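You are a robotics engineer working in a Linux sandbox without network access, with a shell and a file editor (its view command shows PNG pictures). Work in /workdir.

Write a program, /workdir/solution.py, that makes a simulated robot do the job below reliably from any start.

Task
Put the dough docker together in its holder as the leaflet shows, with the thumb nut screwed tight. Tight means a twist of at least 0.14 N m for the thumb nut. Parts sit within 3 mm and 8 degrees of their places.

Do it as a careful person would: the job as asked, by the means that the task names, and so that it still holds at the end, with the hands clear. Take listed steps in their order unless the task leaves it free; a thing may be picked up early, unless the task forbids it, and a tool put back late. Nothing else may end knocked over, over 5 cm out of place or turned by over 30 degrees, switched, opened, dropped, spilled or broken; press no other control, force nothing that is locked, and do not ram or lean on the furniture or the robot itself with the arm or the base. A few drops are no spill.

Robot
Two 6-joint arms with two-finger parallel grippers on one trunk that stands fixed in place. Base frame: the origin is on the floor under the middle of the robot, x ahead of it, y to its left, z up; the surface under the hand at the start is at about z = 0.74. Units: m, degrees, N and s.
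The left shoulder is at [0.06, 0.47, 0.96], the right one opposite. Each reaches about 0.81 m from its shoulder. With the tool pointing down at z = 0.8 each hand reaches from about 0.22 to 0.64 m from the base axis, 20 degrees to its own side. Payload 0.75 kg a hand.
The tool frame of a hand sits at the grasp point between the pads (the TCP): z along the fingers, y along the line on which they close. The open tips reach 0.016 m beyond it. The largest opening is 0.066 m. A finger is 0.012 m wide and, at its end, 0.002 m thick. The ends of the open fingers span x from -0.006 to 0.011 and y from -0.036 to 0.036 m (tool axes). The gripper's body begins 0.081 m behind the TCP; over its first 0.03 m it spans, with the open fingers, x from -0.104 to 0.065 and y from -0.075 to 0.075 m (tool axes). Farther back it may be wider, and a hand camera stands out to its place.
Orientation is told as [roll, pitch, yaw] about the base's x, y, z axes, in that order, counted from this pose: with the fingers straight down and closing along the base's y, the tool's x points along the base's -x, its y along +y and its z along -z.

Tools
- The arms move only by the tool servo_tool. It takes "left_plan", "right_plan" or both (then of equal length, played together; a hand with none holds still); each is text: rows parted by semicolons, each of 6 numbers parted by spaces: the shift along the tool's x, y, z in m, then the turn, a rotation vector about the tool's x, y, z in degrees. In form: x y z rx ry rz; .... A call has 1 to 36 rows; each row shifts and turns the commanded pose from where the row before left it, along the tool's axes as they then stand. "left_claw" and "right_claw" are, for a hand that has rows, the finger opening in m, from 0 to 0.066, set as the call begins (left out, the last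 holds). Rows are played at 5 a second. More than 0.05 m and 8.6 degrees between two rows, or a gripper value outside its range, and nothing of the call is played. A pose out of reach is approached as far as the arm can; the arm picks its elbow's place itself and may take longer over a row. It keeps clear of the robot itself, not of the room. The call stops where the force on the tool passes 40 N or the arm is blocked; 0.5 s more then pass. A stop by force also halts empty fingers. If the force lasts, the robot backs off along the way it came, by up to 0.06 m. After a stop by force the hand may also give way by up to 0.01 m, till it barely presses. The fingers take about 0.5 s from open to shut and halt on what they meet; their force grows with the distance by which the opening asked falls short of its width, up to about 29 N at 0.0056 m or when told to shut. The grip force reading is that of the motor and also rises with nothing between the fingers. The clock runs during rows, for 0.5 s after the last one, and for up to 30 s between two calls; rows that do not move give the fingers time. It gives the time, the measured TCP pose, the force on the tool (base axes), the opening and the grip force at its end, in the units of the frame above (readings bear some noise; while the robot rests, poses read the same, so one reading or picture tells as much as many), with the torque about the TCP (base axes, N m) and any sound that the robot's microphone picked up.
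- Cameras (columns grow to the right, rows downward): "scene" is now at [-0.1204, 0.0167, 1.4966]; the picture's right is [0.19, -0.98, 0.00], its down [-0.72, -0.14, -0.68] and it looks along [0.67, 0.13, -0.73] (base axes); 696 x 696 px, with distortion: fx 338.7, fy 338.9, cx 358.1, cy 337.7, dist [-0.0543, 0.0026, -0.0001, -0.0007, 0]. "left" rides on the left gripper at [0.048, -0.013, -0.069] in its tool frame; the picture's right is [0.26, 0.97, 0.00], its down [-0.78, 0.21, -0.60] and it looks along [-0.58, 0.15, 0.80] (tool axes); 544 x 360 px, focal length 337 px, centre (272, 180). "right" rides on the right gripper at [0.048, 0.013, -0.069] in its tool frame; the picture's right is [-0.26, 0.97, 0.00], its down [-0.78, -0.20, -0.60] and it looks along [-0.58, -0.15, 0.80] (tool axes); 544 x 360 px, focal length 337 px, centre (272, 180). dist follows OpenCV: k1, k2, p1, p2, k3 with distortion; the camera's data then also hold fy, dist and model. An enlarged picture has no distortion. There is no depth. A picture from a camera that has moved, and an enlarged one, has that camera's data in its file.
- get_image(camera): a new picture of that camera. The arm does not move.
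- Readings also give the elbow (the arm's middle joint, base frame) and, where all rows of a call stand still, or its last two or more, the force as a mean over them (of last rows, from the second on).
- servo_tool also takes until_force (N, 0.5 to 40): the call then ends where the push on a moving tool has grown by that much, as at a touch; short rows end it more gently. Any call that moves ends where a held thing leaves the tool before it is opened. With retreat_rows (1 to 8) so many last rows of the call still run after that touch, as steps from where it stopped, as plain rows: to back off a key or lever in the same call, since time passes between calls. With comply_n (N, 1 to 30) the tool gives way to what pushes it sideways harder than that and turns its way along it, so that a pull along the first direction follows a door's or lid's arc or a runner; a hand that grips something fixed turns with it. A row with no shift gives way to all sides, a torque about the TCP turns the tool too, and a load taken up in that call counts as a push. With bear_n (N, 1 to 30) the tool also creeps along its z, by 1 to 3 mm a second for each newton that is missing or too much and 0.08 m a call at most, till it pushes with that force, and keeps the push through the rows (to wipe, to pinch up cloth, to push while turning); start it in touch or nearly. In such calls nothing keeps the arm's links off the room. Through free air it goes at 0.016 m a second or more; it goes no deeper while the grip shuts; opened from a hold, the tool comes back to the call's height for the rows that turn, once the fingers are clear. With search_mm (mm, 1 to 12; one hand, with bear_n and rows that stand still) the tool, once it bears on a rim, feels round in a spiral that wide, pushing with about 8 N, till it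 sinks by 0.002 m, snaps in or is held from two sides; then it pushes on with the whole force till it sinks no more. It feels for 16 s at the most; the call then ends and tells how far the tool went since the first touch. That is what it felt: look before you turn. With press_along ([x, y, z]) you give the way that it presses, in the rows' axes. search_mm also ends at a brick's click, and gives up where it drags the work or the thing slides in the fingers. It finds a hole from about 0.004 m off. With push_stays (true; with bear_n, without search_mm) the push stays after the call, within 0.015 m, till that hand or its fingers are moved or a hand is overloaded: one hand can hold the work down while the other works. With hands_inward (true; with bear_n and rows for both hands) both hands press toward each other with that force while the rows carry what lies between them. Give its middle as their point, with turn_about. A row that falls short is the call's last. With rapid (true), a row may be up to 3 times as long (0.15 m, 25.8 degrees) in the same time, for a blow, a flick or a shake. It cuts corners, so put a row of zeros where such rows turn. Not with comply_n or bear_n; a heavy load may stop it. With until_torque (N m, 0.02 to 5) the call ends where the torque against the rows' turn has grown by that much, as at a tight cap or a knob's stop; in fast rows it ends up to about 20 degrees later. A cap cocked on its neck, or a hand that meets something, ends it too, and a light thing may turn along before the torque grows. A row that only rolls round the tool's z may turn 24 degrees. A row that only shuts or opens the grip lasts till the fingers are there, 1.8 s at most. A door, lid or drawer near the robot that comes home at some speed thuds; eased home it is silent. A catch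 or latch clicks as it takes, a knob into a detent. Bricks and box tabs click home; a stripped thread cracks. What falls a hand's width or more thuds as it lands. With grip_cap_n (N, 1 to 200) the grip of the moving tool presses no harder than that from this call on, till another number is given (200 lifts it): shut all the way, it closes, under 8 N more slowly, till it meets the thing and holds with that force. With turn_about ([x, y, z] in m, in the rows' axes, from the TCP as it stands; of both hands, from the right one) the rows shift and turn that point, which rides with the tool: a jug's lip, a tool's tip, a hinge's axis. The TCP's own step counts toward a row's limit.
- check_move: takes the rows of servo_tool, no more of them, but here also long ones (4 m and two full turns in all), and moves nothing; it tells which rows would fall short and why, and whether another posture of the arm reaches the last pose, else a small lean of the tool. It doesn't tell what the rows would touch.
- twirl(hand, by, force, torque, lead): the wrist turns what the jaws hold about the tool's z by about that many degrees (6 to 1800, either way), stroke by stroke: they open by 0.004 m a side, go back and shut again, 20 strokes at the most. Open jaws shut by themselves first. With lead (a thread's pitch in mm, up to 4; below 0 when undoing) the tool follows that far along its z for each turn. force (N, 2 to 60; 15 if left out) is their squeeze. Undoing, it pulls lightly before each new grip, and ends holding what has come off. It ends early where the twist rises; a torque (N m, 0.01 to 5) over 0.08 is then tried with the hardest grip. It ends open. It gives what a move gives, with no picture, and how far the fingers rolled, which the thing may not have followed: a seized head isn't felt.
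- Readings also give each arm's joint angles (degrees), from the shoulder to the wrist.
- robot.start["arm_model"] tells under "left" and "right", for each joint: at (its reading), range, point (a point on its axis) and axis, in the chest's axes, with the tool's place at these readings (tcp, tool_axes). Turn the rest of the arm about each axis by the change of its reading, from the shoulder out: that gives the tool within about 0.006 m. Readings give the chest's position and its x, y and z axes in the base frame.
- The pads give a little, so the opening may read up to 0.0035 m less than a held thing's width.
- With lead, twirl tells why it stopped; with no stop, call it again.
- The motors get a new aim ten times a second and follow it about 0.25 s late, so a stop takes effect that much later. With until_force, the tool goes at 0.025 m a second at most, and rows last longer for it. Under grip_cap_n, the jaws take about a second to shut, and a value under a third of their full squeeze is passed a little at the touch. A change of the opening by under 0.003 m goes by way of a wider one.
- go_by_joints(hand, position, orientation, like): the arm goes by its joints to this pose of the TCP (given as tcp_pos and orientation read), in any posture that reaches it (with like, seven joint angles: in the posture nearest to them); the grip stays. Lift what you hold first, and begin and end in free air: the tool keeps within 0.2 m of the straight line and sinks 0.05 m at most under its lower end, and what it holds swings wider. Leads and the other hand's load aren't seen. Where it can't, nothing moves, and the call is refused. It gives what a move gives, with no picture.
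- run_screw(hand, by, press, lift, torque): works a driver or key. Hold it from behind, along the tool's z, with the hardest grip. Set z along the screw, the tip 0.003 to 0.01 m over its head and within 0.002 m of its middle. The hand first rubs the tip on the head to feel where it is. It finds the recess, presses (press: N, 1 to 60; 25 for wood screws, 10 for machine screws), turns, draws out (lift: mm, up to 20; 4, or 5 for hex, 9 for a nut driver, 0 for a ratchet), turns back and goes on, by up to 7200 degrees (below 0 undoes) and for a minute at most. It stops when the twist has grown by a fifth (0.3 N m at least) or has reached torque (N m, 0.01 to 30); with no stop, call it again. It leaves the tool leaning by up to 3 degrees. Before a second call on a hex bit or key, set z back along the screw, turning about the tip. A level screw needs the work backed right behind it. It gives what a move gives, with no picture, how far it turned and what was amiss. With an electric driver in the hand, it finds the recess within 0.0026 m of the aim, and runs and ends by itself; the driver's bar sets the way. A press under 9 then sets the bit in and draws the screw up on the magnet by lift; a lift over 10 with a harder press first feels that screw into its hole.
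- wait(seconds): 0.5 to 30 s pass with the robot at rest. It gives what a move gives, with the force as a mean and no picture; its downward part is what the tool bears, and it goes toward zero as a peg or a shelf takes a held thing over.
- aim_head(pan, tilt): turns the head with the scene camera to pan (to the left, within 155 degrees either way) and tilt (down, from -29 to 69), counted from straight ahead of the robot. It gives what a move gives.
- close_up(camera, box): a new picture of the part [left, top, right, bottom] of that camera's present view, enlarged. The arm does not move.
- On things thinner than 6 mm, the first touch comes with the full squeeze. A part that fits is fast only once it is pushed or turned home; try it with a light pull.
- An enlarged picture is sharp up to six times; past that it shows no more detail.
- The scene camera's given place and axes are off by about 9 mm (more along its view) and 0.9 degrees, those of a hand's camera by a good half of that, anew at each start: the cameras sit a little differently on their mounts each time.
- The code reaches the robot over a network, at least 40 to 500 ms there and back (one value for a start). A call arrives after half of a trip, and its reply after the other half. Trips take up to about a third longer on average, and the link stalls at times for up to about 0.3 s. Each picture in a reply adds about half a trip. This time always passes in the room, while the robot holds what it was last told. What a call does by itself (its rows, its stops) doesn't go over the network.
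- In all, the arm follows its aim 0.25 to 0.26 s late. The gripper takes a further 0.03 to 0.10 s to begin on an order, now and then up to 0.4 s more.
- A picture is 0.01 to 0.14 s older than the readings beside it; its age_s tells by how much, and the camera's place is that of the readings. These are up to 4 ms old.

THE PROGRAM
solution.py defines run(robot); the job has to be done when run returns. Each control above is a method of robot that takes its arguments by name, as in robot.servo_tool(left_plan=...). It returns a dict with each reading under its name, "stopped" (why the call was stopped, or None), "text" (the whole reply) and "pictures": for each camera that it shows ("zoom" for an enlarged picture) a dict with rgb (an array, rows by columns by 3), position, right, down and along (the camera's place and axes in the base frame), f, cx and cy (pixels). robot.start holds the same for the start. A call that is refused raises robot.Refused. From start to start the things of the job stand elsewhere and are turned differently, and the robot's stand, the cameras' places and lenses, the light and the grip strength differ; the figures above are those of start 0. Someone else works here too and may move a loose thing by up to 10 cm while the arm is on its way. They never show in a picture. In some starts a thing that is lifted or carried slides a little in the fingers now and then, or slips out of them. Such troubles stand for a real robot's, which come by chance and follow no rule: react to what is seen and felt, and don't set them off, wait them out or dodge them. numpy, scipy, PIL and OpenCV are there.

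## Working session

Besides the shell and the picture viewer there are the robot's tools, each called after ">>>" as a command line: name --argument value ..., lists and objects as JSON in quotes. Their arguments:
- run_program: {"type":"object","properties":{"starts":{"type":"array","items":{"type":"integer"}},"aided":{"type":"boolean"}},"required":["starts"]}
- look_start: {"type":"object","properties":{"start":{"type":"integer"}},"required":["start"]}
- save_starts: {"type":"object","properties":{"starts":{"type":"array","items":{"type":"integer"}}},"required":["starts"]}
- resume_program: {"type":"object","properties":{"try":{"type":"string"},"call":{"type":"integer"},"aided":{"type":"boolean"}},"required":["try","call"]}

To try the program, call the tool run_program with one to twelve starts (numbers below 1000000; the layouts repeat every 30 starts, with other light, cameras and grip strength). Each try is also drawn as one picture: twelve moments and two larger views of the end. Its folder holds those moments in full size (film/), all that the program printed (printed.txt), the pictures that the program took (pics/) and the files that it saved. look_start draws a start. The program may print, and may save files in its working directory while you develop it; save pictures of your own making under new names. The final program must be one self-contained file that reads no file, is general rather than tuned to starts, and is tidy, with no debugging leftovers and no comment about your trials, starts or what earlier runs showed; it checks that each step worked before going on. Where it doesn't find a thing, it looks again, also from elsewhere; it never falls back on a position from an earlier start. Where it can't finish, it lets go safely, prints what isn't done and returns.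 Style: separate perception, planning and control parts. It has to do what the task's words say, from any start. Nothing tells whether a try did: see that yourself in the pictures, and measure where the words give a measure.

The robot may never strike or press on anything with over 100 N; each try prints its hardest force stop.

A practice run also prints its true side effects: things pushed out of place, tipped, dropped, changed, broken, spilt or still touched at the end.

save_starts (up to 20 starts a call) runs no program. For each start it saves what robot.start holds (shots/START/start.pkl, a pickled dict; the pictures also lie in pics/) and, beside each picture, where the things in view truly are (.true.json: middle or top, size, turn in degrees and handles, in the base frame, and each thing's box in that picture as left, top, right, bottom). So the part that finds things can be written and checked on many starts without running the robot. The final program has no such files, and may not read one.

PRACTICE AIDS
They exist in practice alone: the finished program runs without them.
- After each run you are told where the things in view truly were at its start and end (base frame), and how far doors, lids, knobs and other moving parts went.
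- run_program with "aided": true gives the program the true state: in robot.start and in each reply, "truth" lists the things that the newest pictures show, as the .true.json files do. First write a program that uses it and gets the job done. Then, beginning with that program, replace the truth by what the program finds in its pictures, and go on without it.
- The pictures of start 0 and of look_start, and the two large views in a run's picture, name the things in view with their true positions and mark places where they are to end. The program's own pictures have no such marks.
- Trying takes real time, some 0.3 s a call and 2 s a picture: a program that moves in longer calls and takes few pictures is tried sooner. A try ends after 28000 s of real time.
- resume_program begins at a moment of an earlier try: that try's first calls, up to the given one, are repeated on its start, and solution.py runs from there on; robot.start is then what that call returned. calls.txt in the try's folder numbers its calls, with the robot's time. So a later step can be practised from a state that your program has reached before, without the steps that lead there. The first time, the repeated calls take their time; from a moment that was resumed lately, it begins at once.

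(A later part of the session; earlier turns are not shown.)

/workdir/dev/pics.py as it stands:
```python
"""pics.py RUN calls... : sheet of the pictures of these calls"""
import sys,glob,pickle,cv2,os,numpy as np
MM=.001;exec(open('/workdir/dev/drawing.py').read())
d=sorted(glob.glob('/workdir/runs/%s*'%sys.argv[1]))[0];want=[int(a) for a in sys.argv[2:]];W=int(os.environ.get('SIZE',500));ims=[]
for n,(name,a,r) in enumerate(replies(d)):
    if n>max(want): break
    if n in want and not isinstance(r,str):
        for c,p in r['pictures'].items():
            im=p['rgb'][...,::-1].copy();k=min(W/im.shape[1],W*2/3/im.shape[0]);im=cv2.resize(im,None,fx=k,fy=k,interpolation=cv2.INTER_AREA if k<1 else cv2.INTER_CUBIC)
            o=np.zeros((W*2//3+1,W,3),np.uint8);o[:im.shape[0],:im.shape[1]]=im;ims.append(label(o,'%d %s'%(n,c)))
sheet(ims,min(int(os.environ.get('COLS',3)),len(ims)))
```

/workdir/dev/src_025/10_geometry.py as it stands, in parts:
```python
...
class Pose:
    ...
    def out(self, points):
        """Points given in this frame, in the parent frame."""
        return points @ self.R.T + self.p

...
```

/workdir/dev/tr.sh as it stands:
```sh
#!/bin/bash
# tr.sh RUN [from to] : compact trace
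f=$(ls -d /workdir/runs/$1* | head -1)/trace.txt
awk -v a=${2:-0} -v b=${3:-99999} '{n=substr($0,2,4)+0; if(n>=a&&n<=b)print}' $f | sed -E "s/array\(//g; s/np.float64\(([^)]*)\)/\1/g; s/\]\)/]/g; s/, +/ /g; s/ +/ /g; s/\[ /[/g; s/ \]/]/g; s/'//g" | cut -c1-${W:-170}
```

```bash
cd /workdir; sed -n 1,215p dev/src/10_geometry.py; SIZE=400 COLS=4 python3 dev/pics.py 042_start97 547 550 573 575 598 601 630 631; cp /tmp/a.png /tmp/b.png
```

```text
"""Assemble the dough docker on its upright axle and screw the thumb nut tight."""
import itertools
from contextlib import suppress
from dataclasses import dataclass, field, replace
from functools import cache, cached_property

import cv2
import numpy as np
from scipy.ndimage import gaussian_filter1d, maximum_filter
from scipy.spatial.transform import Rotation

# ======================================================================================
# Geometry: poses, the arms' kinematics and the shapes of the things (metres, radians)
# ======================================================================================

MM = 0.001
DEG = np.pi / 180
EX, EY, UP = np.eye(3)
LEVEL = EX + EY
TOOL_DOWN = np.diag([-1.0, 1.0, -1.0])
HANDS = ("left", "right")
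TABLE_Z = 0.74


def vec(*values):
    return np.array(values, float)


def unit(v):
    return v / (np.linalg.norm(v, axis=-1, keepdims=True) + 1e-12)


def norm(v):
    return float(np.linalg.norm(v))


def turn(rotvec):
    return cv2.Rodrigues(np.asarray(rotvec, float))[0]


def rotvec(matrix):
    return Rotation.from_matrix(matrix).as_rotvec()


def rot_axis(angle, i, j):
    matrix = np.zeros(np.shape(angle) + (3, 3)) + np.eye(3)
    matrix[..., i, i] = matrix[..., j, j] = np.cos(angle)
    matrix[..., j, i] = np.sin(angle)
    matrix[..., i, j] = -np.sin(angle)
    return matrix


def rot_z(angle):
    return rot_axis(angle, 0, 1)


def rot_y(angle):
    return rot_axis(angle, 2, 0)


def turn_between(a, b):
    """The smallest rotation that takes the unit vector a to b."""
    axis = np.cross(a, b)
    return turn(unit(axis) * np.arctan2(norm(axis), a @ b))


def angle_between(a, b):
    return float(np.arccos(np.clip(unit(a) @ unit(b), -1, 1)))


def wrap(angle, period=2 * np.pi):
    return (angle + period / 2) % period - period / 2


def radial(angles):
    return np.stack([np.cos(angles), np.sin(angles), np.zeros_like(angles)], -1)


@dataclass(frozen=True)
class Pose:
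    """A place and axes; kinematics and planning also use arrays of them."""
    p: np.ndarray
    R: np.ndarray = field(default_factory=lambda: np.eye(3))

    def __matmul__(self, other):
        return Pose(self.p + self.R @ other.p, self.R @ other.R)

    def inverse(self):
        return Pose(-self.R.T @ self.p, self.R.T)

    def out(self, points):
        """Points given in this frame, in the parent frame."""
        return points @ self.R.T + self.p

    def into(self, points):
        """Points given in the parent frame, in this frame."""
        return (points - self.p) @ self.R

    def shifted(self, shift):
        return Pose(self.p + shift, self.R)

    def turned(self, rotation, pivot):
        return Pose(pivot + rotation @ (self.p - pivot), rotation @ self.R)

    def toward(self, other, share):
        return Pose(self.p + share * (other.p - self.p), self.R @ turn(share * rotvec(self.R.T @ other.R)))

    @property
    def axis(self):
        return self.R[..., 2]

    @property
    def yaw(self):
        return float(np.arctan2(self.R[1, 0], self.R[0, 0]))


ORIGIN = Pose(np.zeros(3))


class Kinematics:
    """Waist, shoulder, elbow and a three-joint wrist; all angles are zero with the arm straight up."""

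    def __init__(self, model, chest):
        points = np.array(model["point"]) + chest
        self.shoulder = points[1]
        self.upper = norm(points[3] - points[1])
        self.fore = norm(points[5] - points[3])
        self.hand = norm(model["tcp"] + chest - points[5])

    def links(self, q):
        """The elbow, the wrist and the tool's pose."""
        plane = rot_z(q[..., 0])
        elbow = self.shoulder + self.upper * (plane @ rot_y(q[..., 1]))[..., 2]
        fore = plane @ rot_y(q[..., 1] + q[..., 2])
        wrist = elbow + self.fore * fore[..., 2]
        tool = fore @ rot_z(q[..., 3]) @ rot_y(q[..., 4]) @ rot_z(q[..., 5])
        return elbow, wrist, Pose(wrist + self.hand * tool[..., 2], tool)

    def forward(self, q):
        return self.links(q)[2]

    def inverse(self, pose):
        """Joint angles for a tool pose; the elbow comes out straight where it is out of reach."""
        w = pose.p - self.hand * pose.axis - self.shoulder
        cosine = ((w * w).sum(-1) - self.upper ** 2 - self.fore ** 2) / (2 * self.upper * self.fore)
        elbow = np.arccos(np.clip(cosine, -1, 1))
        waist = np.arctan2(w[..., 1], w[..., 0])
        shoulder = np.arctan2(np.hypot(w[..., 0], w[..., 1]), w[..., 2]) - np.arctan2(
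            self.fore * np.sin(elbow), self.upper + self.fore * np.cos(elbow))
        m = (rot_z(waist) @ rot_y(shoulder + elbow)).swapaxes(-1, -2) @ pose.R
        return np.stack([waist, shoulder, elbow, np.arctan2(m[..., 1, 2], m[..., 0, 2]),
                         np.arccos(np.clip(m[..., 2, 2], -1, 1)), np.arctan2(m[..., 2, 1], -m[..., 2, 0])], -1)


@dataclass(frozen=True)
class Solid:
    """A box, or a cylinder about its z, given by half its sizes."""
    pose: Pose
    half: np.ndarray
    round: bool = False

    @staticmethod
    def box(frame, low, high):
        return Solid(frame @ Pose((vec(*low) + high) / 2 * MM), (vec(*high) - low) / 2 * MM)

    @staticmethod
    def post(foot, radius, height):
        return Solid(Pose(foot + height / 2 * UP), vec(radius, radius, height / 2), True)

    def distance(self, points):
        gap = np.abs(self.pose.into(points))
        if self.round:
            gap[..., 0] = gap[..., 1] = np.hypot(gap[..., 0], gap[..., 1])
        gap = (gap - self.half)[..., 1 if self.round else 0:]
        return np.sqrt((np.maximum(gap, 0) ** 2).sum(-1)) + np.minimum(gap.max(-1), 0)

    def corners(self):
        plan = radial(np.arange(12) * 30 * DEG) if self.round else vec((1, 1, 0), (1, -1, 0), (-1, 1, 0), (-1, -1, 0))
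        return self.pose.out(np.vstack([plan + UP, plan - UP]) * self.half)

    @cached_property
    def bounds(self):
        return self.corners().min(0).astype(np.float32), self.corners().max(0).astype(np.float32)


@dataclass(frozen=True)
class Kind:
    """A kind of loose part. Its frame lies in its middle, with z along the bore."""
    name: str
    radius: float
    height: float
    grip_width: float
    channel: str
    period: float = 0.0

    @property
    def yaws(self):
        """Turns that between them cover the ways in which it may look."""
        return np.unique(np.arange(6) / 6 * self.period)


BUSH = Kind("end bush", 14 * MM, 11 * MM, 28 * MM, "red")
SPACER = Kind("wheel spacer", 10.5 * MM, 9.75 * MM, 21 * MM, "blue")
WHEEL = Kind("pin wheel", 28 * MM, 12 * MM, 34 * MM, "grey", 30 * DEG)
NUT = Kind("thumb nut", 15 * MM, 20 * MM, 29 * MM, "grey", 45 * DEG)
KINDS = (BUSH, SPACER, WHEEL, NUT)
STACK = (BUSH, WHEEL) + (SPACER, WHEEL) * 5 + (BUSH,)
ASSEMBLY = STACK + (NUT,)

BORE_RADIUS = 4.5 * MM
HUB_RADIUS = 17 * MM
AXLE_RADIUS = 4 * MM
AXLE_TOP = 193 * MM
COLLAR_TOP = 37.5 * MM
FINGER_END = vec(1.85, 0, 16) * MM
```

View /tmp/b.png

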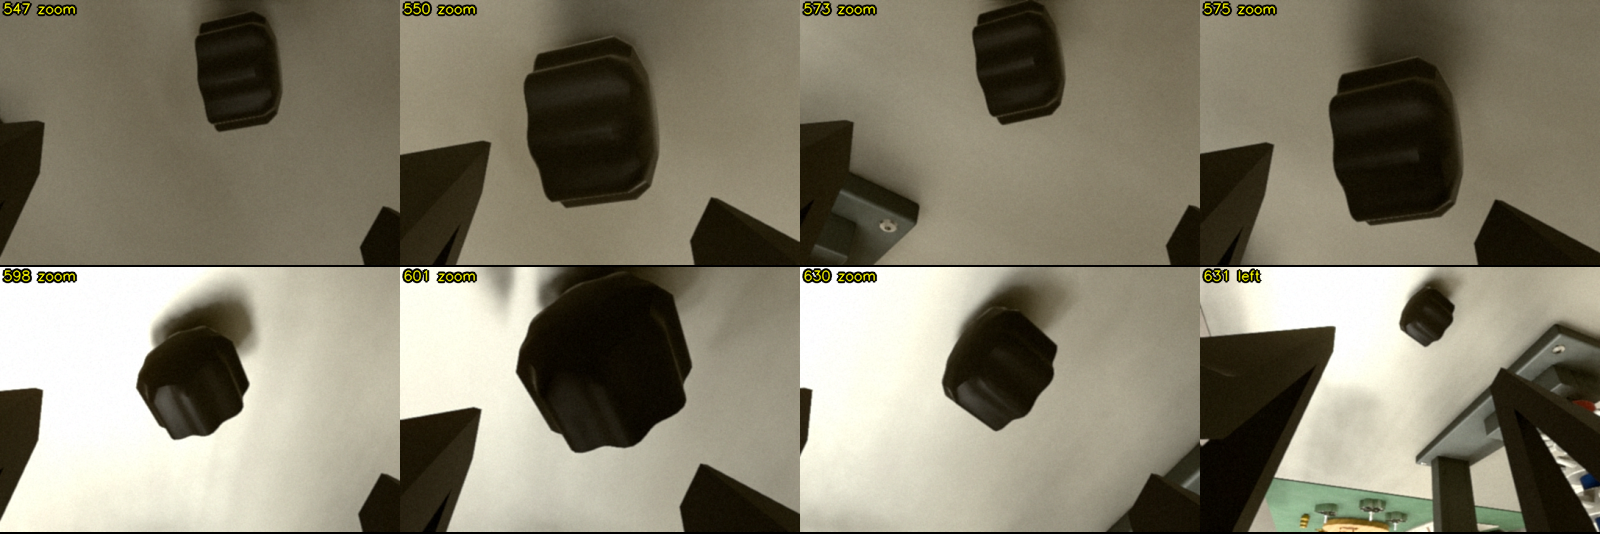

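```bash
cd /workdir; sed -n 215,330p dev/src/10_geometry.py; sed -n 60,241p dev/src/20_outline.py
```

```text
FINGER_END = vec(1.85, 0, 16) * MM
FULL_OPENING = 66 * MM
AXLE_FACE_RADIUS = 2.9 * MM
AXLE_CONE = 2 * MM
THREAD_PITCH = 1.25 * MM
THREAD_END = 9 * MM
NUT_FLUTE = 1.75 * MM
NUT_DOME = 4.3 * MM
CHAMFER = 1 * MM
LEAFLET_WIDTH, LEAFLET_HEIGHT, LEAFLET_LEAN = 0.42, 0.297, 31 * DEG


def stack_height(count):
    """How far above the table the stack ends with so many parts on it."""
    return COLLAR_TOP + sum(kind.height for kind in ASSEMBLY[:count])


def top_drop(count):
    """How far under the axle's tip the middle of the last of so many parts lies."""
    return AXLE_TOP - stack_height(count) + ASSEMBLY[count - 1].height / 2


def holder_solids(holder, count):
    """The holder with the frame in it and so many parts on the axle. Its x points along the handle."""
    solids = [Solid.box(holder, (-35, -35, 0), (196, 35, 11)), Solid.box(holder, (-15, -20, 0), (66, 20, 28)),
              Solid.box(holder, (155, -22, 0), (176, 22, 117)), Solid.box(holder, (48, -4, 0), (56, 4, 115)),
              Solid.box(holder, (48, -4, 107), (86, 4, 115)), Solid.post(holder.p, 8 * MM, COLLAR_TOP),
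              Solid(holder @ Pose(vec(142, 0, 111) * MM, rot_y(90 * DEG)), vec(13, 13, 59) * MM, True),
              Solid.post(holder.p, AXLE_RADIUS, AXLE_TOP)]
    if count:
        radius = max(kind.radius for kind in ASSEMBLY[:count])
        solids.append(Solid.post(holder.p + COLLAR_TOP * UP, radius, stack_height(count) - COLLAR_TOP))
    return solids


def leaflet_solid(foot):
    """The leaflet leans back from its foot, whose x points away from the robot."""
    return Solid.box(foot @ Pose(np.zeros(3), rot_y(LEAFLET_LEAN)), (-5, -215, 0), (150, 215, 305))


DECK = Solid.box(ORIGIN, (-400, -800, 0), (190, 800, 840))


@dataclass(eq=False)
class Part:
    kind: Kind
    pose: Pose

    @property
    def foot(self):
        return self.pose.p - self.kind.height / 2 * self.pose.axis

    @property
    def solid(self):
        return Solid.post(self.foot, self.kind.radius, self.kind.height)

    def on_table(self):
        return Part(self.kind, Pose(vec(*self.pose.p[:2], TABLE_Z + self.kind.height / 2), rot_z(self.pose.yaw)))


@dataclass
class World:
    """What is known of the table: the holder, the leaflet, the loose parts and how many parts are on the axle.

    `confirmed` is how many of these have been seen there.
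    """
    holder: Pose = None
    leaflet: Pose = None
    parts: list = field(default_factory=list)
    count: int = 0
    confirmed: int = 0

    @property
    def tip(self):
        return self.holder.p + AXLE_TOP * UP

    def missing(self, kind):
        """How many loose parts of that kind are still to be found."""
        return ASSEMBLY[self.count:].count(kind) - sum(part.kind is kind for part in self.parts)

    @property
    def complete(self):
        return all(self.missing(kind) <= 0 for kind in KINDS)

    def is_new(self, part, doubt):
        return all(norm(part.pose.p - known.pose.p) > max(part.kind.radius + known.kind.radius, doubt * (known.kind is part.kind))
                   for known in self.parts)

    def enter(self, parts, doubt=0.0):
        """Add those of the parts that are still missing and, though their places are in doubt, new."""
        for part in parts:
            if self.missing(part.kind) > 0 and self.is_new(part, doubt):
                self.parts.append(part)
                note("   +", part.kind.name, mm(part.pose.p))  #DEV

    def fixtures(self, count=None):
        return holder_solids(self.holder, self.count if count is None else count) + [leaflet_solid(self.leaflet)]

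    def solids(self, without=None, count=None):
        """All that a hand has to keep clear of. Other people's things may stand to both sides of the parts."""
        if self.holder is None:
            return [Solid.box(ORIGIN, (190, -1000, 0), (1000, 1000, 950))]
        solids = self.fixtures(count) + [part.solid for part in self.parts if part is not without]
        for side in (1, -1):
            edge = max([0.28] + [side * (part.pose.p - self.holder.p)[1] for part in self.parts]) / MM + 50
            for near, gap, height in ((-400, 0, 42), (120, 150, 275)):
                low, high = sorted((side * (edge + gap), side * 1500))
                solids.append(Solid.box(Pose(self.holder.p), (near, low, 0), (600, high, height)))
        return solids
@dataclass
class Outline:
    """Points on the edges of a shape. A sign of 1 means that the picture's value falls outward, 0 either way."""
    points: np.ndarray
    tangents: np.ndarray
    outward: np.ndarray
    signs: np.ndarray
    groups: np.ndarray

    @staticmethod
    def of(points, tangents, outward, sign, group):
        n = len(points)
        return Outline(points, np.broadcast_to(tangents, (n, 3)), np.broadcast_to(outward, (n, 3)),
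                       np.full(n, sign), np.full(n, group, object))

    @staticmethod
    def joined(outlines):
        return Outline(*[np.concatenate(x) for x in zip(*[vars(o).values() for o in outlines])])

    def where(self, keep):
        return Outline(*[x[keep] for x in vars(self).values()])

    def seen(self, view, pose):
        """The points' pixels and the outward normals there."""
        pixels = view.project(pose.out(self.points))
        along = unit(view.project(pose.out(self.points + 1e-4 * self.tangents)) - pixels)
        out = view.project(pose.out(self.points + 1e-4 * self.outward)) - pixels
        normals = np.stack([-along[:, 1], along[:, 0]], 1)
        return pixels, normals * np.where((normals * out).sum(1) < 0, -1, 1)[:, None]


def circle(radius, z, count, sign, group):
    out = radial(np.arange(count) * 2 * np.pi / count)
    return Outline.of(radius * out + z * UP, np.cross(UP, out), out, sign, group)


def line(a, b, outward, count, sign, group):
    return Outline.of(np.linspace(a, b, count), unit(b - a), outward, sign, group)


def rod_sides(a, b, radius_a, radius_b, eye, count, sign, group):
    """The two flanks of a round rod from a to b, as seen from the eye."""
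    axis = unit(b - a)
    off = eye - a - axis * ((eye - a) @ axis)
    if norm(off) < 1.2 * max(radius_a, radius_b):
        return line(a, b, EX, 0, sign, group)
    lean = (radius_a + radius_b) / 2 / norm(off)
    outs = [unit(off) * lean + side * np.cross(axis, unit(off)) * np.sqrt(1 - lean ** 2) for side in (1, -1)]
    return Outline.joined([line(a + radius_a * o, b + radius_b * o, o, count, sign, group) for o in outs])


def facing(outline, eye, least=0.0, most=1.0):
    """Those points of a circle whose outward direction faces the eye by a cosine in that range."""
    toward = unit((eye - outline.points) * LEVEL)
    cosine = (toward * outline.outward).sum(1)
    return outline.where((cosine >= least) & (cosine <= most))


def find_edges(image, pixels, normals, signs, reach, blur):
    """For each point, the way along its normal to the best edge within reach, and that edge's contrast."""
    steps = np.arange(-np.ceil(reach + 3 * blur), np.ceil(reach + 3 * blur) + 0.1, 0.5)
    across = np.stack([normals[:, 1], -normals[:, 0]], 1)
    places = pixels[:, None] + steps[None, :, None] * normals[:, None]
    profile = np.mean([sample(image, places + k * blur * across[:, None]) for k in (-1.5, -0.5, 0.5, 1.5)], 0)
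    slope = -gaussian_filter1d(profile, 2 * blur, axis=1, order=1, mode="nearest") * 5 * blur
    slope = np.where(signs[:, None] == 0, np.abs(slope), slope * signs[:, None])
    peaks = (slope >= np.roll(slope, 1, 1)) & (slope > np.roll(slope, -1, 1)) & (np.abs(steps) <= reach)
    merit = peaks * np.sqrt(np.maximum(slope, 0)) * np.exp(-0.7 * (steps / reach) ** 2)
    best = np.clip(merit.argmax(1), 1, len(steps) - 2)
    rows = np.arange(len(best))
    before, at, after = slope[rows, best - 1], slope[rows, best], slope[rows, best + 1]
    fine = np.clip(0.5 * (before - after) / np.minimum(before - 2 * at + after, -1e-6), -1, 1)
    return steps[best] + 0.5 * fine, np.where(merit[rows, best] > 0, at, 0.0)


@dataclass
class Fit:
    """A fitted pose, the share of the outline that lies on edges, and the same by group."""
    pose: Pose
    support: float
    groups: dict
    covariance: np.ndarray = None


FAINT_EDGE = 4.0


def visible_outline(view, shape, pose, hidden):
    """The part of the outline that shows, with its pixels and normals; none of it if too little shows to judge by."""
    outline = shape(pose.into(view.pose.p))
    pixels, normals = outline.seen(view, pose)
    keep = view.shows(pixels)
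    if hidden is not None:
        keep &= ~hidden(view, pixels)
    keep &= keep.mean() > 0.35
    return outline.where(keep), pixels[keep], normals[keep]


def fit_outline(views, shape, channel, pose, spread, reaches, prior=None, pivot=None, hidden=None, tolerance=0.3 * MM):
    """Move a shape from `pose` till its outline lies on the edges of all views.

    shape(eye) gives the outline as seen from a point in its own frame. spread holds how far the shift and
    the turn (about `pivot`) may plausibly be from `prior`; reaches are the search distances, pass by pass.
    """
    prior = prior or pose
    pivot = prior.p if pivot is None else pivot
    stiffness = np.diag(1 / np.asarray(spread, float) ** 2)
    fit = Fit(pose, 0.0, {})
    for reach in reaches:
        centre = pose.out(prior.into(pivot))
        rows, gaps, contrast, groups, slack = [], [], [], [], []
        for view in views:
            outline, pixels, normals = visible_outline(view, shape, pose, hidden)
            if len(pixels) < 6:
                continue
            points = pose.out(outline.points)
            scale = view.scale(points.mean(0))
            blur = np.clip(0.13 * MM * scale, 0.8, 2.0)
            offsets, strength = find_edges(view.channel(channel), pixels, normals, outline.signs,
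                                           max(reach * scale, 1.5), blur)
            drift = np.stack([((view.project(points + 1e-5 * e) - pixels) * normals).sum(1) for e in np.eye(3)], 1)
            drift /= 1e-5 * scale
            rows.append(np.hstack([drift, np.cross(points - centre, drift)]))
            gaps.append(offsets / scale)
            contrast.append(strength)
            groups.append(outline.groups)
            slack.append(np.full(len(pixels), max(tolerance, 0.8 / scale)))
        if not rows:
            return fit
        rows, gaps, contrast, groups, slack = map(np.concatenate, (rows, gaps, contrast, groups, slack))
        trust = contrast ** 2 / (contrast ** 2 + (2 * FAINT_EDGE) ** 2)
        state = np.r_[centre - pivot, rotvec(pose.R @ prior.R.T)]
        step = np.zeros(6)
        for width in (reach, reach / 2, reach / 3, reach / 4):
            weight = trust / (1 + ((gaps - rows @ step) / np.maximum(width, slack / 2)) ** 2) ** 2 / slack ** 2
            information = rows.T @ (weight[:, None] * rows) + stiffness
            step = np.linalg.solve(information, rows.T @ (weight * gaps) - stiffness @ state)
        pose = pose.turned(turn(step[3:]), centre).shifted(step[:3])
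        on_edge = (np.abs(gaps - rows @ step) < slack) & (contrast > FAINT_EDGE)
        fit = Fit(pose, float(on_edge.mean()), {g: float(on_edge[groups == g].mean()) for g in set(groups)},
                  np.linalg.inv(information))
    return fit


def slide_outline(view, shape, channel, poses, radius, grain, hidden=None, faint=6.0):
    """Slide each posed outline over the picture, within `radius`; give the poses that match well, the best first."""
    scale = view.scale(poses[0].p)
    pitch = max(grain * scale, 1.0)
    smooth = cv2.GaussianBlur(view.channel(channel), (0, 0), pitch)
    slope = np.stack([cv2.Sobel(smooth, cv2.CV_32F, *d, scale=-pitch * 2.5 / 8) for d in ((1, 0), (0, 1))], -1)
    slope /= np.sqrt((slope ** 2).sum(-1, keepdims=True) + faint ** 2)
    slope[:2] = slope[-2:] = slope[:, :2] = slope[:, -2:] = 0
    steps = np.arange(-np.ceil(radius * scale / pitch), np.ceil(radius * scale / pitch) + 1) * pitch
    shifts = np.stack(np.meshgrid(steps, steps), -1)
    found = []
    for pose in poses:
        outline, pixels, normals = visible_outline(view, shape, pose, hidden)
        if len(pixels) < 6:
            continue
        scores = []
        for block in np.array_split(shifts.reshape(-1, 2), 1 + shifts.size // 8000):
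            g = sample(slope, pixels[None] + block[:, None])
            across = g[..., 0] * normals[:, 0] + g[..., 1] * normals[:, 1]
            along = g[..., 0] * normals[:, 1] - g[..., 1] * normals[:, 0]
            agree = np.where(outline.signs == 0, across ** 2 - along ** 2,
                             np.maximum(across * outline.signs, -0.3) * np.abs(across) - 0.3 * along ** 2)
            scores.append(agree.mean(1))
        scores = np.concatenate(scores).reshape(shifts.shape[:2])
        peaks = scores == maximum_filter(scores, 9)
        to_metres = view.pose.R[:, :2] / view.scale(pose.out(outline.points).mean(0))
        found += [(scores[peaks][i], pose.shifted(to_metres @ shifts[peaks][i])) for i in np.argsort(-scores[peaks])[:3]]
    return [pose for _, pose in sorted(found, key=lambda item: -item[0])]


def best_fit(guesses, fitter, enough=0.85, most=6):
    """Fit from one guess after another till one is good enough; give the best."""
    fits = [Fit(None, 0.0, {})]
    for guess in guesses[:most]:
        fits.append(fitter(guess))
        if fits[-1].support > enough:
            break
    return max(fits, key=lambda fit: fit.support)
```

```bash
cd /workdir; cat > dev/touch.py <<'E'
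import glob,re,sys
for d in sorted(glob.glob('/workdir/runs/02[0245]_*')+glob.glob('/workdir/runs/042_*')):
    try: L=open(d+'/trace.txt').read().split('\n')
    except: continue
    on=False;out=[];last=None
    for l in L:
        if '=== part 13' in l: on=True;out.append('|')
        if not on: continue
        if 'on tip' in l: last=re.sub(r'[\[\],]|array|\(|\)',' ',l.split('on tip')[1]).split()
        elif last and ('fit thumb' in l or ' turn ' in l or 'TROUBLE' in l):
            v=list(map(float,last));out.append('b%.1f z%.1f F%.0f%s'%((v[0]**2+v[1]**2)**.5,v[2],v[5],'' if ' turn ' in l else ' REJ'));last=None
        if 'thud' in l: out.append('THUD')
    if out: print(d.split('/')[-1],*out)
E
python3 dev/touch.py; cat dev/drops.py | head -30; for r in 025 042; do python3 dev/drops.py $r | cut -c1-200; done
```

```text
020_start1 | b0.4 z-0.5 F6
020_start12 | b0.6 z-0.1 F7
020_start3 | b0.4 z-0.5 F3
020_start5 | b0.5 z-1.2 F1
020_start6 | b0.9 z-2.8 F8
020_start8 | b0.4 z-0.6 F5
020_start9 | b0.1 z-1.5 F3
022_start10 | b3.4 z-0.8 F8 REJ b2.7 z-0.8 F12 REJ b2.8 z-1.1 F4 REJ b1.3 z1.1 F12
022_start11 | b1.7 z-3.7 F7
022_start15 | b0.7 z-1.4 F8
022_start16 | b2.5 z1.1 F2 REJ b2.2 z-1.0 F12 REJ b3.2 z-0.1 F10 REJ b0.5 z1.0 F3
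022_start17 | b0.7 z0.3 F3
022_start18 | b0.7 z-0.1 F8
022_start19 | b0.3 z-1.3 F3
022_start30 | b0.5 z-4.0 F8
022_start4 | b0.8 z1.1 F1
022_start7 | b4.1 z1.2 F1 REJ b0.2 z1.6 F3
024_start34 | b1.6 z-0.6 F9
024_start44 | b1.4 z-2.5 F11
024_start45 | b1.4 z-1.5 F11
024_start62 | b0.1 z-2.6 F4
025_start60 | b2.1 z-1.8 F13 REJ b0.5 z-1.4 F7
025_start61 | b2.7 z-0.6 F10 REJ b1.7 z-0.4 F9
025_start63 | b0.6 z-3.6 F14
025_start65 | b0.3 z0.3 F8
025_start66 | b1.6 z-2.0 F10
025_start67 | b1.6 z-0.2 F7
025_start68 | b0.4 z-1.0 F10
025_start69 | b1.5 z-1.5 F8
025_start72 | b0.8 z-0.8 F9
025_start73 | b1.2 z1.0 F7
025_start76 | b0.6 z-2.6 F11
025_start78 | b2.9 z-1.3 F10 REJ b3.0 z-1.3 F10 REJ b3.2 z-1.5 F10 REJ | b0.4 z-2.7 F3
042_start103 | b3.2 z-0.3 F12 REJ b1.4 z1.2 F12
042_start64 | b1.4 z0.2 F8
042_start70 | b0.7 z-2.0 F11
042_start74 | b2.0 z-2.3 F9 REJ b1.3 z-2.3 F12
042_start75 | b1.8 z-1.5 F9
042_start77 | b1.0 z0.8 F8
042_start79 | b0.4 z-1.6 F10
042_start92 | b0.3 z-1.3 F12
042_start93 | b0.8 z-5.7 F7
042_start96 | b0.8 z-1.0 F10
042_start97 | b1.8 z0.3 F12 REJ b2.4 z-0.1 F12 REJ b1.2 z-2.6 F11 THUD | | | |
import pickle,glob,re,sys,numpy as np
for d in sorted(sum([glob.glob('/workdir/runs/%s*'%a) for a in sys.argv[1:]],[])):
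    L=open(d+'/trace.txt').readlines()
    if not any('left the tool' in l for l in L): continue
    f=open(d+'/replies.pkl','rb');E=[]
    while True:
        try: e=pickle.load(f)
        except EOFError: break
        if not isinstance(e[2],str): e[2].pop('pictures',None)
        E.append(e)
    for l in L:
        n=int(l[1:5]);t=l[14:].strip()
        if t.startswith('grip'): g=n;name=' '.join(t.split()[1:3])
        if t.startswith('STOP') and 'left the tool' in t:
            h='left' if 'left_plan' in E[n][1] else 'right';p0=np.array(E[g][2][h+'_tcp_pos']);p=np.array(E[n][2][h+'_tcp_pos'])
            after=None
            for e in E[n+1:n+40]:
                c=[x for x in (e[2].get('truth') or [] if isinstance(e[2],dict) else []) if x['name']==name and np.hypot(*(x['centre'][:2]-p[:2]))<.07]
                if c: after=min(c,key=lambda x:np.hypot(*(x['centre'][:2]-p[:2])));break
            print(d[-11:],name,'call +%d'%(n-g),t[8:24],'dt %.1f'%(E[n][2]['time']-E[g][2]['time']),'moved',np.round((p-p0)*1000),'lands',after and (np.round((after['centre']-p)*1000)[:2],after['centre'][2],after['tilt']))
025_start60 end bush call +4 pped in row 13 ( dt 13.6 moved [-292.  303.   58.] lands (array([49., -1.]), 0.745, 180)
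025_start63 pin wheel call +3 pped in row 3 (l dt 3.7 moved [-13.  21.  55.] lands (array([-2., -7.]), 0.746, 0)
025_start65 end bush call +3 pped in row 15 ( dt 6.0 moved [ 21. -28. 212.] lands (array([-23.,  64.]), 0.745, 0)
025_start65 pin wheel call +1 pped in row 3 (l dt 2.2 moved [-1.  1. 15.] lands (array([-6., -3.]), 0.746, 0)
025_start72 pin wheel call +2 pped in row 3 (r dt 3.5 moved [-1. -1. 56.] lands (array([ -3., -14.]), 0.746, 0)
025_start76 pin wheel call +2 pped in row 4 (l dt 3.4 moved [-3.  2. 60.] lands (array([0., 3.]), 0.746, 0)
025_start78 pin wheel call +2 pped in row 3 (l dt 2.5 moved [ 3. -0. 24.] lands (array([-9.,  3.]), 0.746, 0)
025_start78 pin wheel call +3 pped in row 2 (l dt 3.7 moved [-1. -0. 58.] lands (array([-8., -2.]), 0.746, 0)
042_start71 wheel spacer call +3 pped in row 13 ( dt 6.3 moved [-70.  68. 222.] lands None
042_start71 pin wheel call +3 pped in row 12 ( dt 6.2 moved [ 62.  64. 220.] lands (array([-17., -25.]), 0.746, 180)
042_start75 thumb nut call +2 pped in row 1 (r dt 2.6 moved [-2. -0. 23.] lands (array([ 4., -2.]), 0.75, 0)
042_start75 pin wheel call +3 pped in row 16 ( dt 7.1 moved [ 50. -39. 189.] lands None
042_start96 pin wheel call +2 pped in row 3 (l dt 3.4 moved [-3.  0. 60.] lands (array([ 12., -19.]), 0.746, 0)
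042_start97 thumb nut call +1 pped in row 3 (l dt 1.1 moved [ 1. -0.  7.] lands (array([0., 9.]), 0.756, 97)
```

```bash
cd /workdir; grep -h "undo" runs/042_*/trace.txt | cut -c1-150 | head -30; grep -h "holder yaw" runs/042_*/trace.txt | awk '{print $NF}' | tr '\n' ' '; echo; W=150 dev/tr.sh 042_start103 | grep -A32 "=== part 11" | head -90; cat dev/build.sh; cat dev/xcommon.py | head -70
```

```text
[ 799 1399.2]    undo -0.0 0.03
[ 800 1400.0]    undo -0.1 0.03
[ 801 1400.8]    undo 0.8 -0.25
[ 802 1401.7]    undo 1.4 -0.22
[ 803 1402.5]    undo 1.4 -0.25
[ 804 1403.3]    undo 1.5 -0.17
[ 805 1404.3]    undo 1.8 -0.12
[ 806 1405.1]    undo 1.8 -0.08
[ 807 1406.0]    undo 1.3 -0.19
[ 808 1406.8]    undo 0.7 -0.29
[ 809 1407.7]    undo 1.4 -0.27
[ 810 1408.5]    undo 1.9 -0.29
[ 811 1409.3]    undo 1.4 -0.22
[ 718 1266.7]    undo -0.1 0.2
[ 719 1267.5]    undo 0.2 0.0
[ 720 1268.2]    undo 0.9 -0.23
[ 721 1269.0]    undo 1.4 -0.24
[ 722 1269.8]    undo 1.2 -0.24
[ 723 1270.6]    undo 1.2 -0.25
[ 724 1271.4]    undo 2.0 -0.24
[ 725 1272.1]    undo 1.5 -0.27
[ 726 1272.9]    undo 1.4 -0.24
[ 727 1273.7]    undo 1.3 -0.23
[ 728 1274.5]    undo 1.3 -0.23
[ 729 1275.3]    undo 1.4 -0.23
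[ 730 1276.0]    undo 1.5 -0.19
[ 748 1320.5]    undo -0.1 0.04
[ 749 1321.3]    undo -0.0 0.05
[ 750 1322.0]    undo 0.2 0.03
[ 751 1322.8]    undo 0.4 -0.17
3.4 None -3.1 -3.1 None -4.4 -4.5 2.5 -3.2 -3.2 -3.2 -3.2 -3.5 -2.5 -2.5 -2.3 -2.5 -2.4 -0.6 -4.2 -4.1 -4.2 -3.1 -4.4 -2.9 -1.9 -1.9 -2.0 -0.9 -1.8 -1.8 2.7 2.7 2.7 2.7 2.8 2.7 2.9 -0.4 -0.2 -2.2 -2.2 -1.6 -0.2 -5.4 -5.4 -5.4 -5.4 -5.5 -5.1 -0.7 -0.7 -0.6 -0.7 -0.8 -1.0 -1.1 -1.7 -1.7 -1.6 -1.6 -1.1 0.5 0.5 0.5 0.5 0.2 None 0.2 0.6 0.5 3.2 3.1 3.1 3.1 None 0.2 
[402 776.2] === part 11 pin wheel [511.5 45.4 746.] left heading 75.0 tilt 35.0 station 104.8 0.0 cost 4.1
[405 782.7] tip 0.85 ([447.5 22.6 924.2] [-4.8 -2.8 -1.5] [-0.4 -3.1]) {flanks: 0.86 cone: 0.69 face: 1.0}
[407 784.4] tip 0.91 ([447.7 22.5 923.8] [0.1 -0.1 -0.5] [-0.6 -3.2]) {flanks: 0.93 cone: 0.81 face: 1.0}
[408 784.4] fit wheel spacer 0.97 ([-0.4 -0.1 -1.] [-0.6 -3.6] 0.0) {rim: 1.0 foot: 0.87}
[408 784.4] stack 11 1.0
[408 784.4] axle [447.5 21.3 923.] [-0.3 -3.3] q [-42.7 39.8 65.2 -24.9 47.3 -134.7]
[409 784.4] holder by hand 0.72 ([451.7 36. 719.7] [-1.6 -1.1])
[409 784.4] holder yaw -4.4
[411 790.8] fit pin wheel 0.7 ([-5.1 -0.8 -15.1] [4.1 1.2] 14.9) {rim: 0.75 exit: 0.58 bore: 0.94 pins: 0.6}
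[411 790.8] squared 87.0 -2.9
[412 793.5] miss [-0.5 0.4 -1.8] F [2.2 -1.2 0.8]
[413 793.5] fit pin wheel 0.3 ([-4.3 -4.9 2.7] [4.9 1.2] -14.4) {rim: 0.12 exit: 0.69 bore: 0.16 pins: 0.46}
[414 793.5] fit pin wheel 0.81 ([-7.2 -6.1 4.1] [-0.9 -2.2] 13.2) {rim: 0.76 exit: 1.0 bore: 1.0 pins: 0.74}
[415 795.6] miss [2.9 -0.3 4.4] F [6.0 -2.6 -2.3]
[416 796.7] miss [2.3 -1.4 3.8] F [4.8 0.3 10.2]
[417 797.9] miss [-2.3 -2. 0.5] F [4.2 -3.2 -1.3]
[418 799.0] miss [-0.4 -0.1 -0.4] F [-1.9 0.0 -2.0]
[419 799.0] fit pin wheel 0.63 ([-1.1 -2.4 -0.4] [-0.8 -2.2] 13.9) {rim: 0.75 exit: 0.92 bore: 0.97 pins: 0.32}
[420 800.8] miss [2.3 0. 4.4] F [-6.4 4.9 7.9]
[421 801.8] miss [-3. 2.5 -7.6] F [11.7 -7.4 -7.1]
[422 802.9] miss [-2.6 3.7 -7.2] F [-0.8 -0.7 -2.1]
[423 803.9] miss [-3.4 2. 0.] F [-0.3 -0.2 -2.1]
[425 805.0] fit pin wheel 0.66 ([0.9 -0.8 0.1] [-1. -2.2] 13.9) {rim: 0.85 exit: 0.92 bore: 1.0 pins: 0.33}
[426 806.8] miss [2. 0.4 4.5] F [-2.0 1.7 6.8]
[427 807.8] miss [2. 0.3 4.4] F [-4.6 4.8 10.0]
[429 810.5] TROUBLE the fingers dont get down to the pin wheel
[429 810.5] === part 11 pin wheel [511.5 45.4 746.] left heading 75.0 tilt 35.0 station 104.8 0.0 cost 6.1
[432 816.9] tip 0.85 ([444.1 22.1 924.5] [-3.3 0.8 1.6] [-1.4 -3.]) {flanks: 0.89 cone: 0.66 face: 1.0}
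[433 816.9] fit wheel spacer 0.98 ([-0.2 -0.3 -1.4] [-1.6 -3.5] 0.0) {rim: 1.0 foot: 0.94}
[433 816.9] stack 11 1.4
[433 816.9] axle [443.7 21.4 923.6] [-1.3 -3.] q [-42.9 40.2 65.5 -25. 46.6 -134.4]
[434 816.9] holder by hand 0.7 ([451.4 35.4 720.3] [-0.2 -1.4])
[434 816.9] holder yaw -4.5
[436 823.4] fit pin wheel 0.8 ([-6.7 -5.8 -14.4] [-0.5 -3.] -5.0) {rim: 0.85 exit: 0.45 bore: 0.97 pins: 0.73}
[436 823.4] squared 73.0 3.0
[437 826.2] miss [-1.3 0.2 -3.6] F [-6.9 4.2 1.6]
[438 827.3] miss [0.2 0.1 -0.6] F [-8.0 4.5 1.2]
[439 827.3] fit pin wheel 0.82 ([2.7 1. 1.7] [-0.6 -2.6] -4.9) {rim: 0.82 exit: 0.93 bore: 0.97 pins: 0.74}
[440 828.6] miss [-0.8 -0.6 1.9] F [-7.8 5.3 4.0]
[441 829.7] miss [1.9 -1.5 1.1] F [2.4 -1.8 8.7]
[442 831.9] grip pin wheel 32.3 17.9 [-0.1 -0.3 5.6]
[446 839.3] fit pin wheel 0.75 ([-1.6 0.3 0.6] [-0.9 -3.1] -1.1) {rim: 0.74 exit: 1.0 bore: 0.88 pins: 0.65}
[447 841.3] miss [-0.3 -0.7 -0.1] F [0.9 -1.2 2.4]
[448 842.7] on tip [1.3 -1.2 -3.1] [1.6 2.1 7.2]
[448 842.7] on axle 3.1 1.8
[450 844.4] fit pin wheel 0.76 ([-0.3 -0.1 0.] [-1.3 -3.2] -1.0) {rim: 0.71 exit: 1.0 bore: 0.91 pins: 0.68}
[451 846.3] miss [-0.8 0.1 0.4] F [-0.7 -0.4 2.0]
[452 847.8] on tip [1.2 -0.2 -6.9] [1.3 -0.3 1.7]
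[453 849.2] on tip [-0.4 -0.1 -15.8] [-0.4 0.8 -0.6]
[454 849.2] fit pin wheel 0.67 ([-0. -0.1 -0.1] [-0.8 -1.8] -0.7) {rim: 0.76 exit: 0.15 bore: 0.88 pins: 0.58}
[454 849.2] on axle 15.9 0.6
[454 849.2] pins off -4.1
[455 850.9] down [-0.5 0.4 -31.] [0.5 -0.8 0.4] 32.3
[460 862.9] === part 12 end bush [396. -184.3 745.5] right heading 185.0 tilt 30.0 station 210.0 0.0 cost 2.8
[464 872.8] tip 0.83 ([442.8 28.9 937.7] [-3.5 -0.2 0.4] [-2.3 0.6]) {flanks: 0.61 cone: 0.91 face: 0.94}
[465 872.8] fit pin wheel 0.87 ([0.5 1.8 -2.3] [0.7 -2.6] 4.6) {rim: 0.93 pins: 0.82 bore: 1.0}
[465 872.8] stack 12 2.3
[465 872.8] axle [442.6 28.8 936.4] [-0.7 -2.6] q [56.5 50.2 44.9 -14.8 59.1 -149.2]
[467 879.4] fit end bush 0.92 ([-11.1 4.2 -1.8] [0.7 0.3] -0.0) {rim: 1.0 exit: 0.31 bore: 1.0}
#!/bin/bash
# build.sh "[experiment.py ...]" [RUN CALL] : dev build into solution.py
cd /workdir
cat dev/src/*.py $1 dev/harness.py > solution.py
if [ -n "$2" ]; then echo "RESUME = ('$2', $3)" >> solution.py; else echo "RESUME = None" >> solution.py; fi
python3 -m py_compile solution.py

def locate(cam, kind, guess, doubt, tag, yaws=False):
    view = cam.close(guess.p, kind.radius + kind.height / 3 + doubt); shape = part_shape(kind)
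    ray = unit(guess.p - view.pose.p)
    poses = [Pose(guess.p + d * ray, guess.R @ rot_z(a * kind.period)) for d in (-doubt * .7, 0, doubt * .7) for a in (np.arange(6) / 6 if yaws and kind.period else [0])]
    score = 0; pose = slide_outline(view, shape, kind.channel, poses, doubt, max(.4 * MM, doubt / 20), behind_fingers)[0]
    fit = fit_outline([view], shape, kind.channel, pose, [doubt] * 3 + [.07, .07, .2], vec(2, 1.2, .7, .5, .5) * MM, hidden=behind_fingers, tolerance=.2 * MM)
    note(tag, kind.name, round(score, 2), 'p', mm(fit.pose.p), 'axis', dg(fit.pose.axis[:2]), 'in tool', mm(view.tool.into(fit.pose.p)), dg((view.tool.R.T @ fit.pose.axis)[:2]), 'yaw', dg(wrap(fit.pose.yaw, kind.period or 1)), {k: round(v, 2) for k, v in fit.groups.items()})
    show(tag, view, shape, fit.pose, behind_fingers)
    return fit.pose, view.tool.inverse() @ fit.pose
def locate_tip(cam, guess, doubt, bare=.1):
    view = cam.close(guess.p, 8 * MM + doubt); shape = axle_shape(bare); ray = unit(guess.p - view.pose.p)
    poses = slide_outline(view, shape, 'grey', [guess.shifted(d * ray) for d in (-doubt / 2, 0, doubt / 2)], doubt, .25 * MM, behind_fingers, faint=3)
    fit = best_fit(poses, lambda pose: fit_outline([view], shape, 'grey', pose, [doubt] * 3 + [.05, .05, .001], vec(1, .6, .4, .4) * MM, hidden=behind_fingers, tolerance=.15 * MM))
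    note('tip', round(fit.support, 2), mm(fit.pose.p), dg(fit.pose.axis[:2]), {k: round(v, 2) for k, v in fit.groups.items()}); show('tip', view, shape, fit.pose, behind_fingers)
    return fit.pose
W = {}
def setup(robot):
    link = Link(robot); T = robot.start['truth']; F = [t for t in T if t['name'] == 'docker frame'][0]['centre']
    W['holder'] = H = Pose(vec(F[0], F[1] + .096, .74), rot_z(-90 * DEG)); W['count'] = 0
    W['parts'] = [(k, Pose(vec(*t['centre']), rot_z(t['yaw'] * DEG))) for t in T for k in KINDS if k.name == t['name']]
    W['fixed'] = [leaflet_solid(Pose(H.p + [.205, 0, 0]))] + [Solid.post(H.p + [dx, .385, 0], .026, .035) for dx in (-.045, .05)]
    for h in HANDS:
        arm = Arm(link, h); arm.synchronise(); arm.planner = Planner(h, arm.kinematics); arm.cam = HandCamera(link, arm); W[h] = arm
        note(h, arm.cam.calibrate(), mm(arm.cam.mount.p - arm.cam.given_mount.p))
    for h in HANDS: park(W[h])
def park(arm):
    side = 1 if arm.hand == 'left' else -1
    q = vec(25 * side, 5, 95, 0, 75, 0) * DEG
    arm.go_through(arm.planner.route(arm.joints, q, hand_spheres(arm.opening), solids()))
def solids(): return holder_solids(W['holder'], W['count']) + W['fixed'] + [Solid.post(vec(*q.p[:2], .74), j.radius, j.height) for j, q in W['parts']]
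def travel(arm, pose, load=None, **k):
    if not arm.command_known: arm.synchronise()
    sp = hand_spheres(max(arm.opening, k.get('opening', 0)))
    if load: sp = np.vstack([sp, load_spheres(*load)])
    way = arm.planner.route(arm.joints, arm.kinematics.inverse(pose), sp, solids()); note('route', way and len(way))
    arm.go_through(way, rest=1, **k)
def state(arm, t=''):
    note(t, mm(arm.pose.p), 'cmd-meas', mm(arm.kinematics.forward(arm.command).p - arm.pose.p), 'F', arm.reading('force'), 'T', arm.reading('torque'), 'w', mm(arm.opening), arm.reading('gripper_force'), 'q', dg(arm.joints))
def truth(name, near):
    c = [t for t in _T['truth'] if t['name'] == name]
    if c: t = min(c, key=lambda t: norm(vec(*t['centre']) - near)); note('   truth', name, t['centre'], t['yaw'], t['tilt'])
def pick(arm, kind, near, tilt, force=12, between=False):
    cam = arm.cam; item = min(W['parts'], key=lambda x: norm(x[1].p[:2] - near)); W['parts'] = [x for x in W['parts'] if x is not item]; centre = item[1].p
    G = arm.planner.grasps(kind, item[1], solids(), [tilt])[0]; note(G); az = G.heading
    R = tool_axes(az, tilt); g = grasp_pose(kind, centre, R)
    travel(arm, g.shifted(near_rise(kind) * UP + G.back), opening=grasp_opening(kind)); state(arm, 'hover')
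    part, _ = locate(cam, kind, Pose(centre), 15 * MM, 'far', True)
    if kind.period: R = tool_axes(az + wrap(part.yaw - np.pi / 2 - az + between * kind.period / 2, kind.period), tilt)
    arm.settle(grasp_pose(kind, part.p, R).shifted(near_rise(kind) * UP), MM); state(arm)
    part, _ = locate(cam, kind, part, 5 * MM, 'near')
    g = grasp_pose(kind, part.p, R); arm.settle(g); state(arm, 'at'); note('err', mm(arm.pose.p - g.p))
    part, _ = locate(cam, kind, part, 3 * MM, 'at')
    arm.grip(0, force, rest=5); state(arm, 'shut')
    part, held = locate(cam, kind, part, 4 * MM, 'shut'); truth(kind.name, centre)
    arm.go_straight(g.shifted(near_rise(kind) * UP)); arm.go_straight(g.shifted(near_rise(kind) * UP + G.back), rest=1); state(arm, 'lifted')
    part, held = locate(cam, kind, arm.pose @ held, 3 * MM, 'lifted'); truth(kind.name, part.p)
    return held
def above(held, kind, tip, R):
    part = Pose(np.zeros(3), R) @ held
    R = turn_between(part.axis, UP) @ R
    return Pose(tip + kind.height / 2 * UP - R @ held.p, R)
def insert(arm, kind, held, tilt, depth):
    cam = arm.cam; tip = Pose(W['holder'].p + AXLE_TOP * UP)
    heading, cost = arm.planner.threading(kind, tilt, W['holder'], Planner.HEADINGS, max(depth)); R = tool_axes(heading, tilt); note('heading', dg(heading), cost)
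    seat = above(held, kind, tip.p, R)
    travel(arm, seat.shifted(beside_axle(kind, heading)), (kind, held)); state(arm, 'beside')
    cam.whole(); tip = locate_tip(cam, tip, 12 * MM)
    _, held = locate(cam, kind, arm.pose @ held, 3 * MM, 'held')
    seat = above(held, kind, tip.p, R)
```

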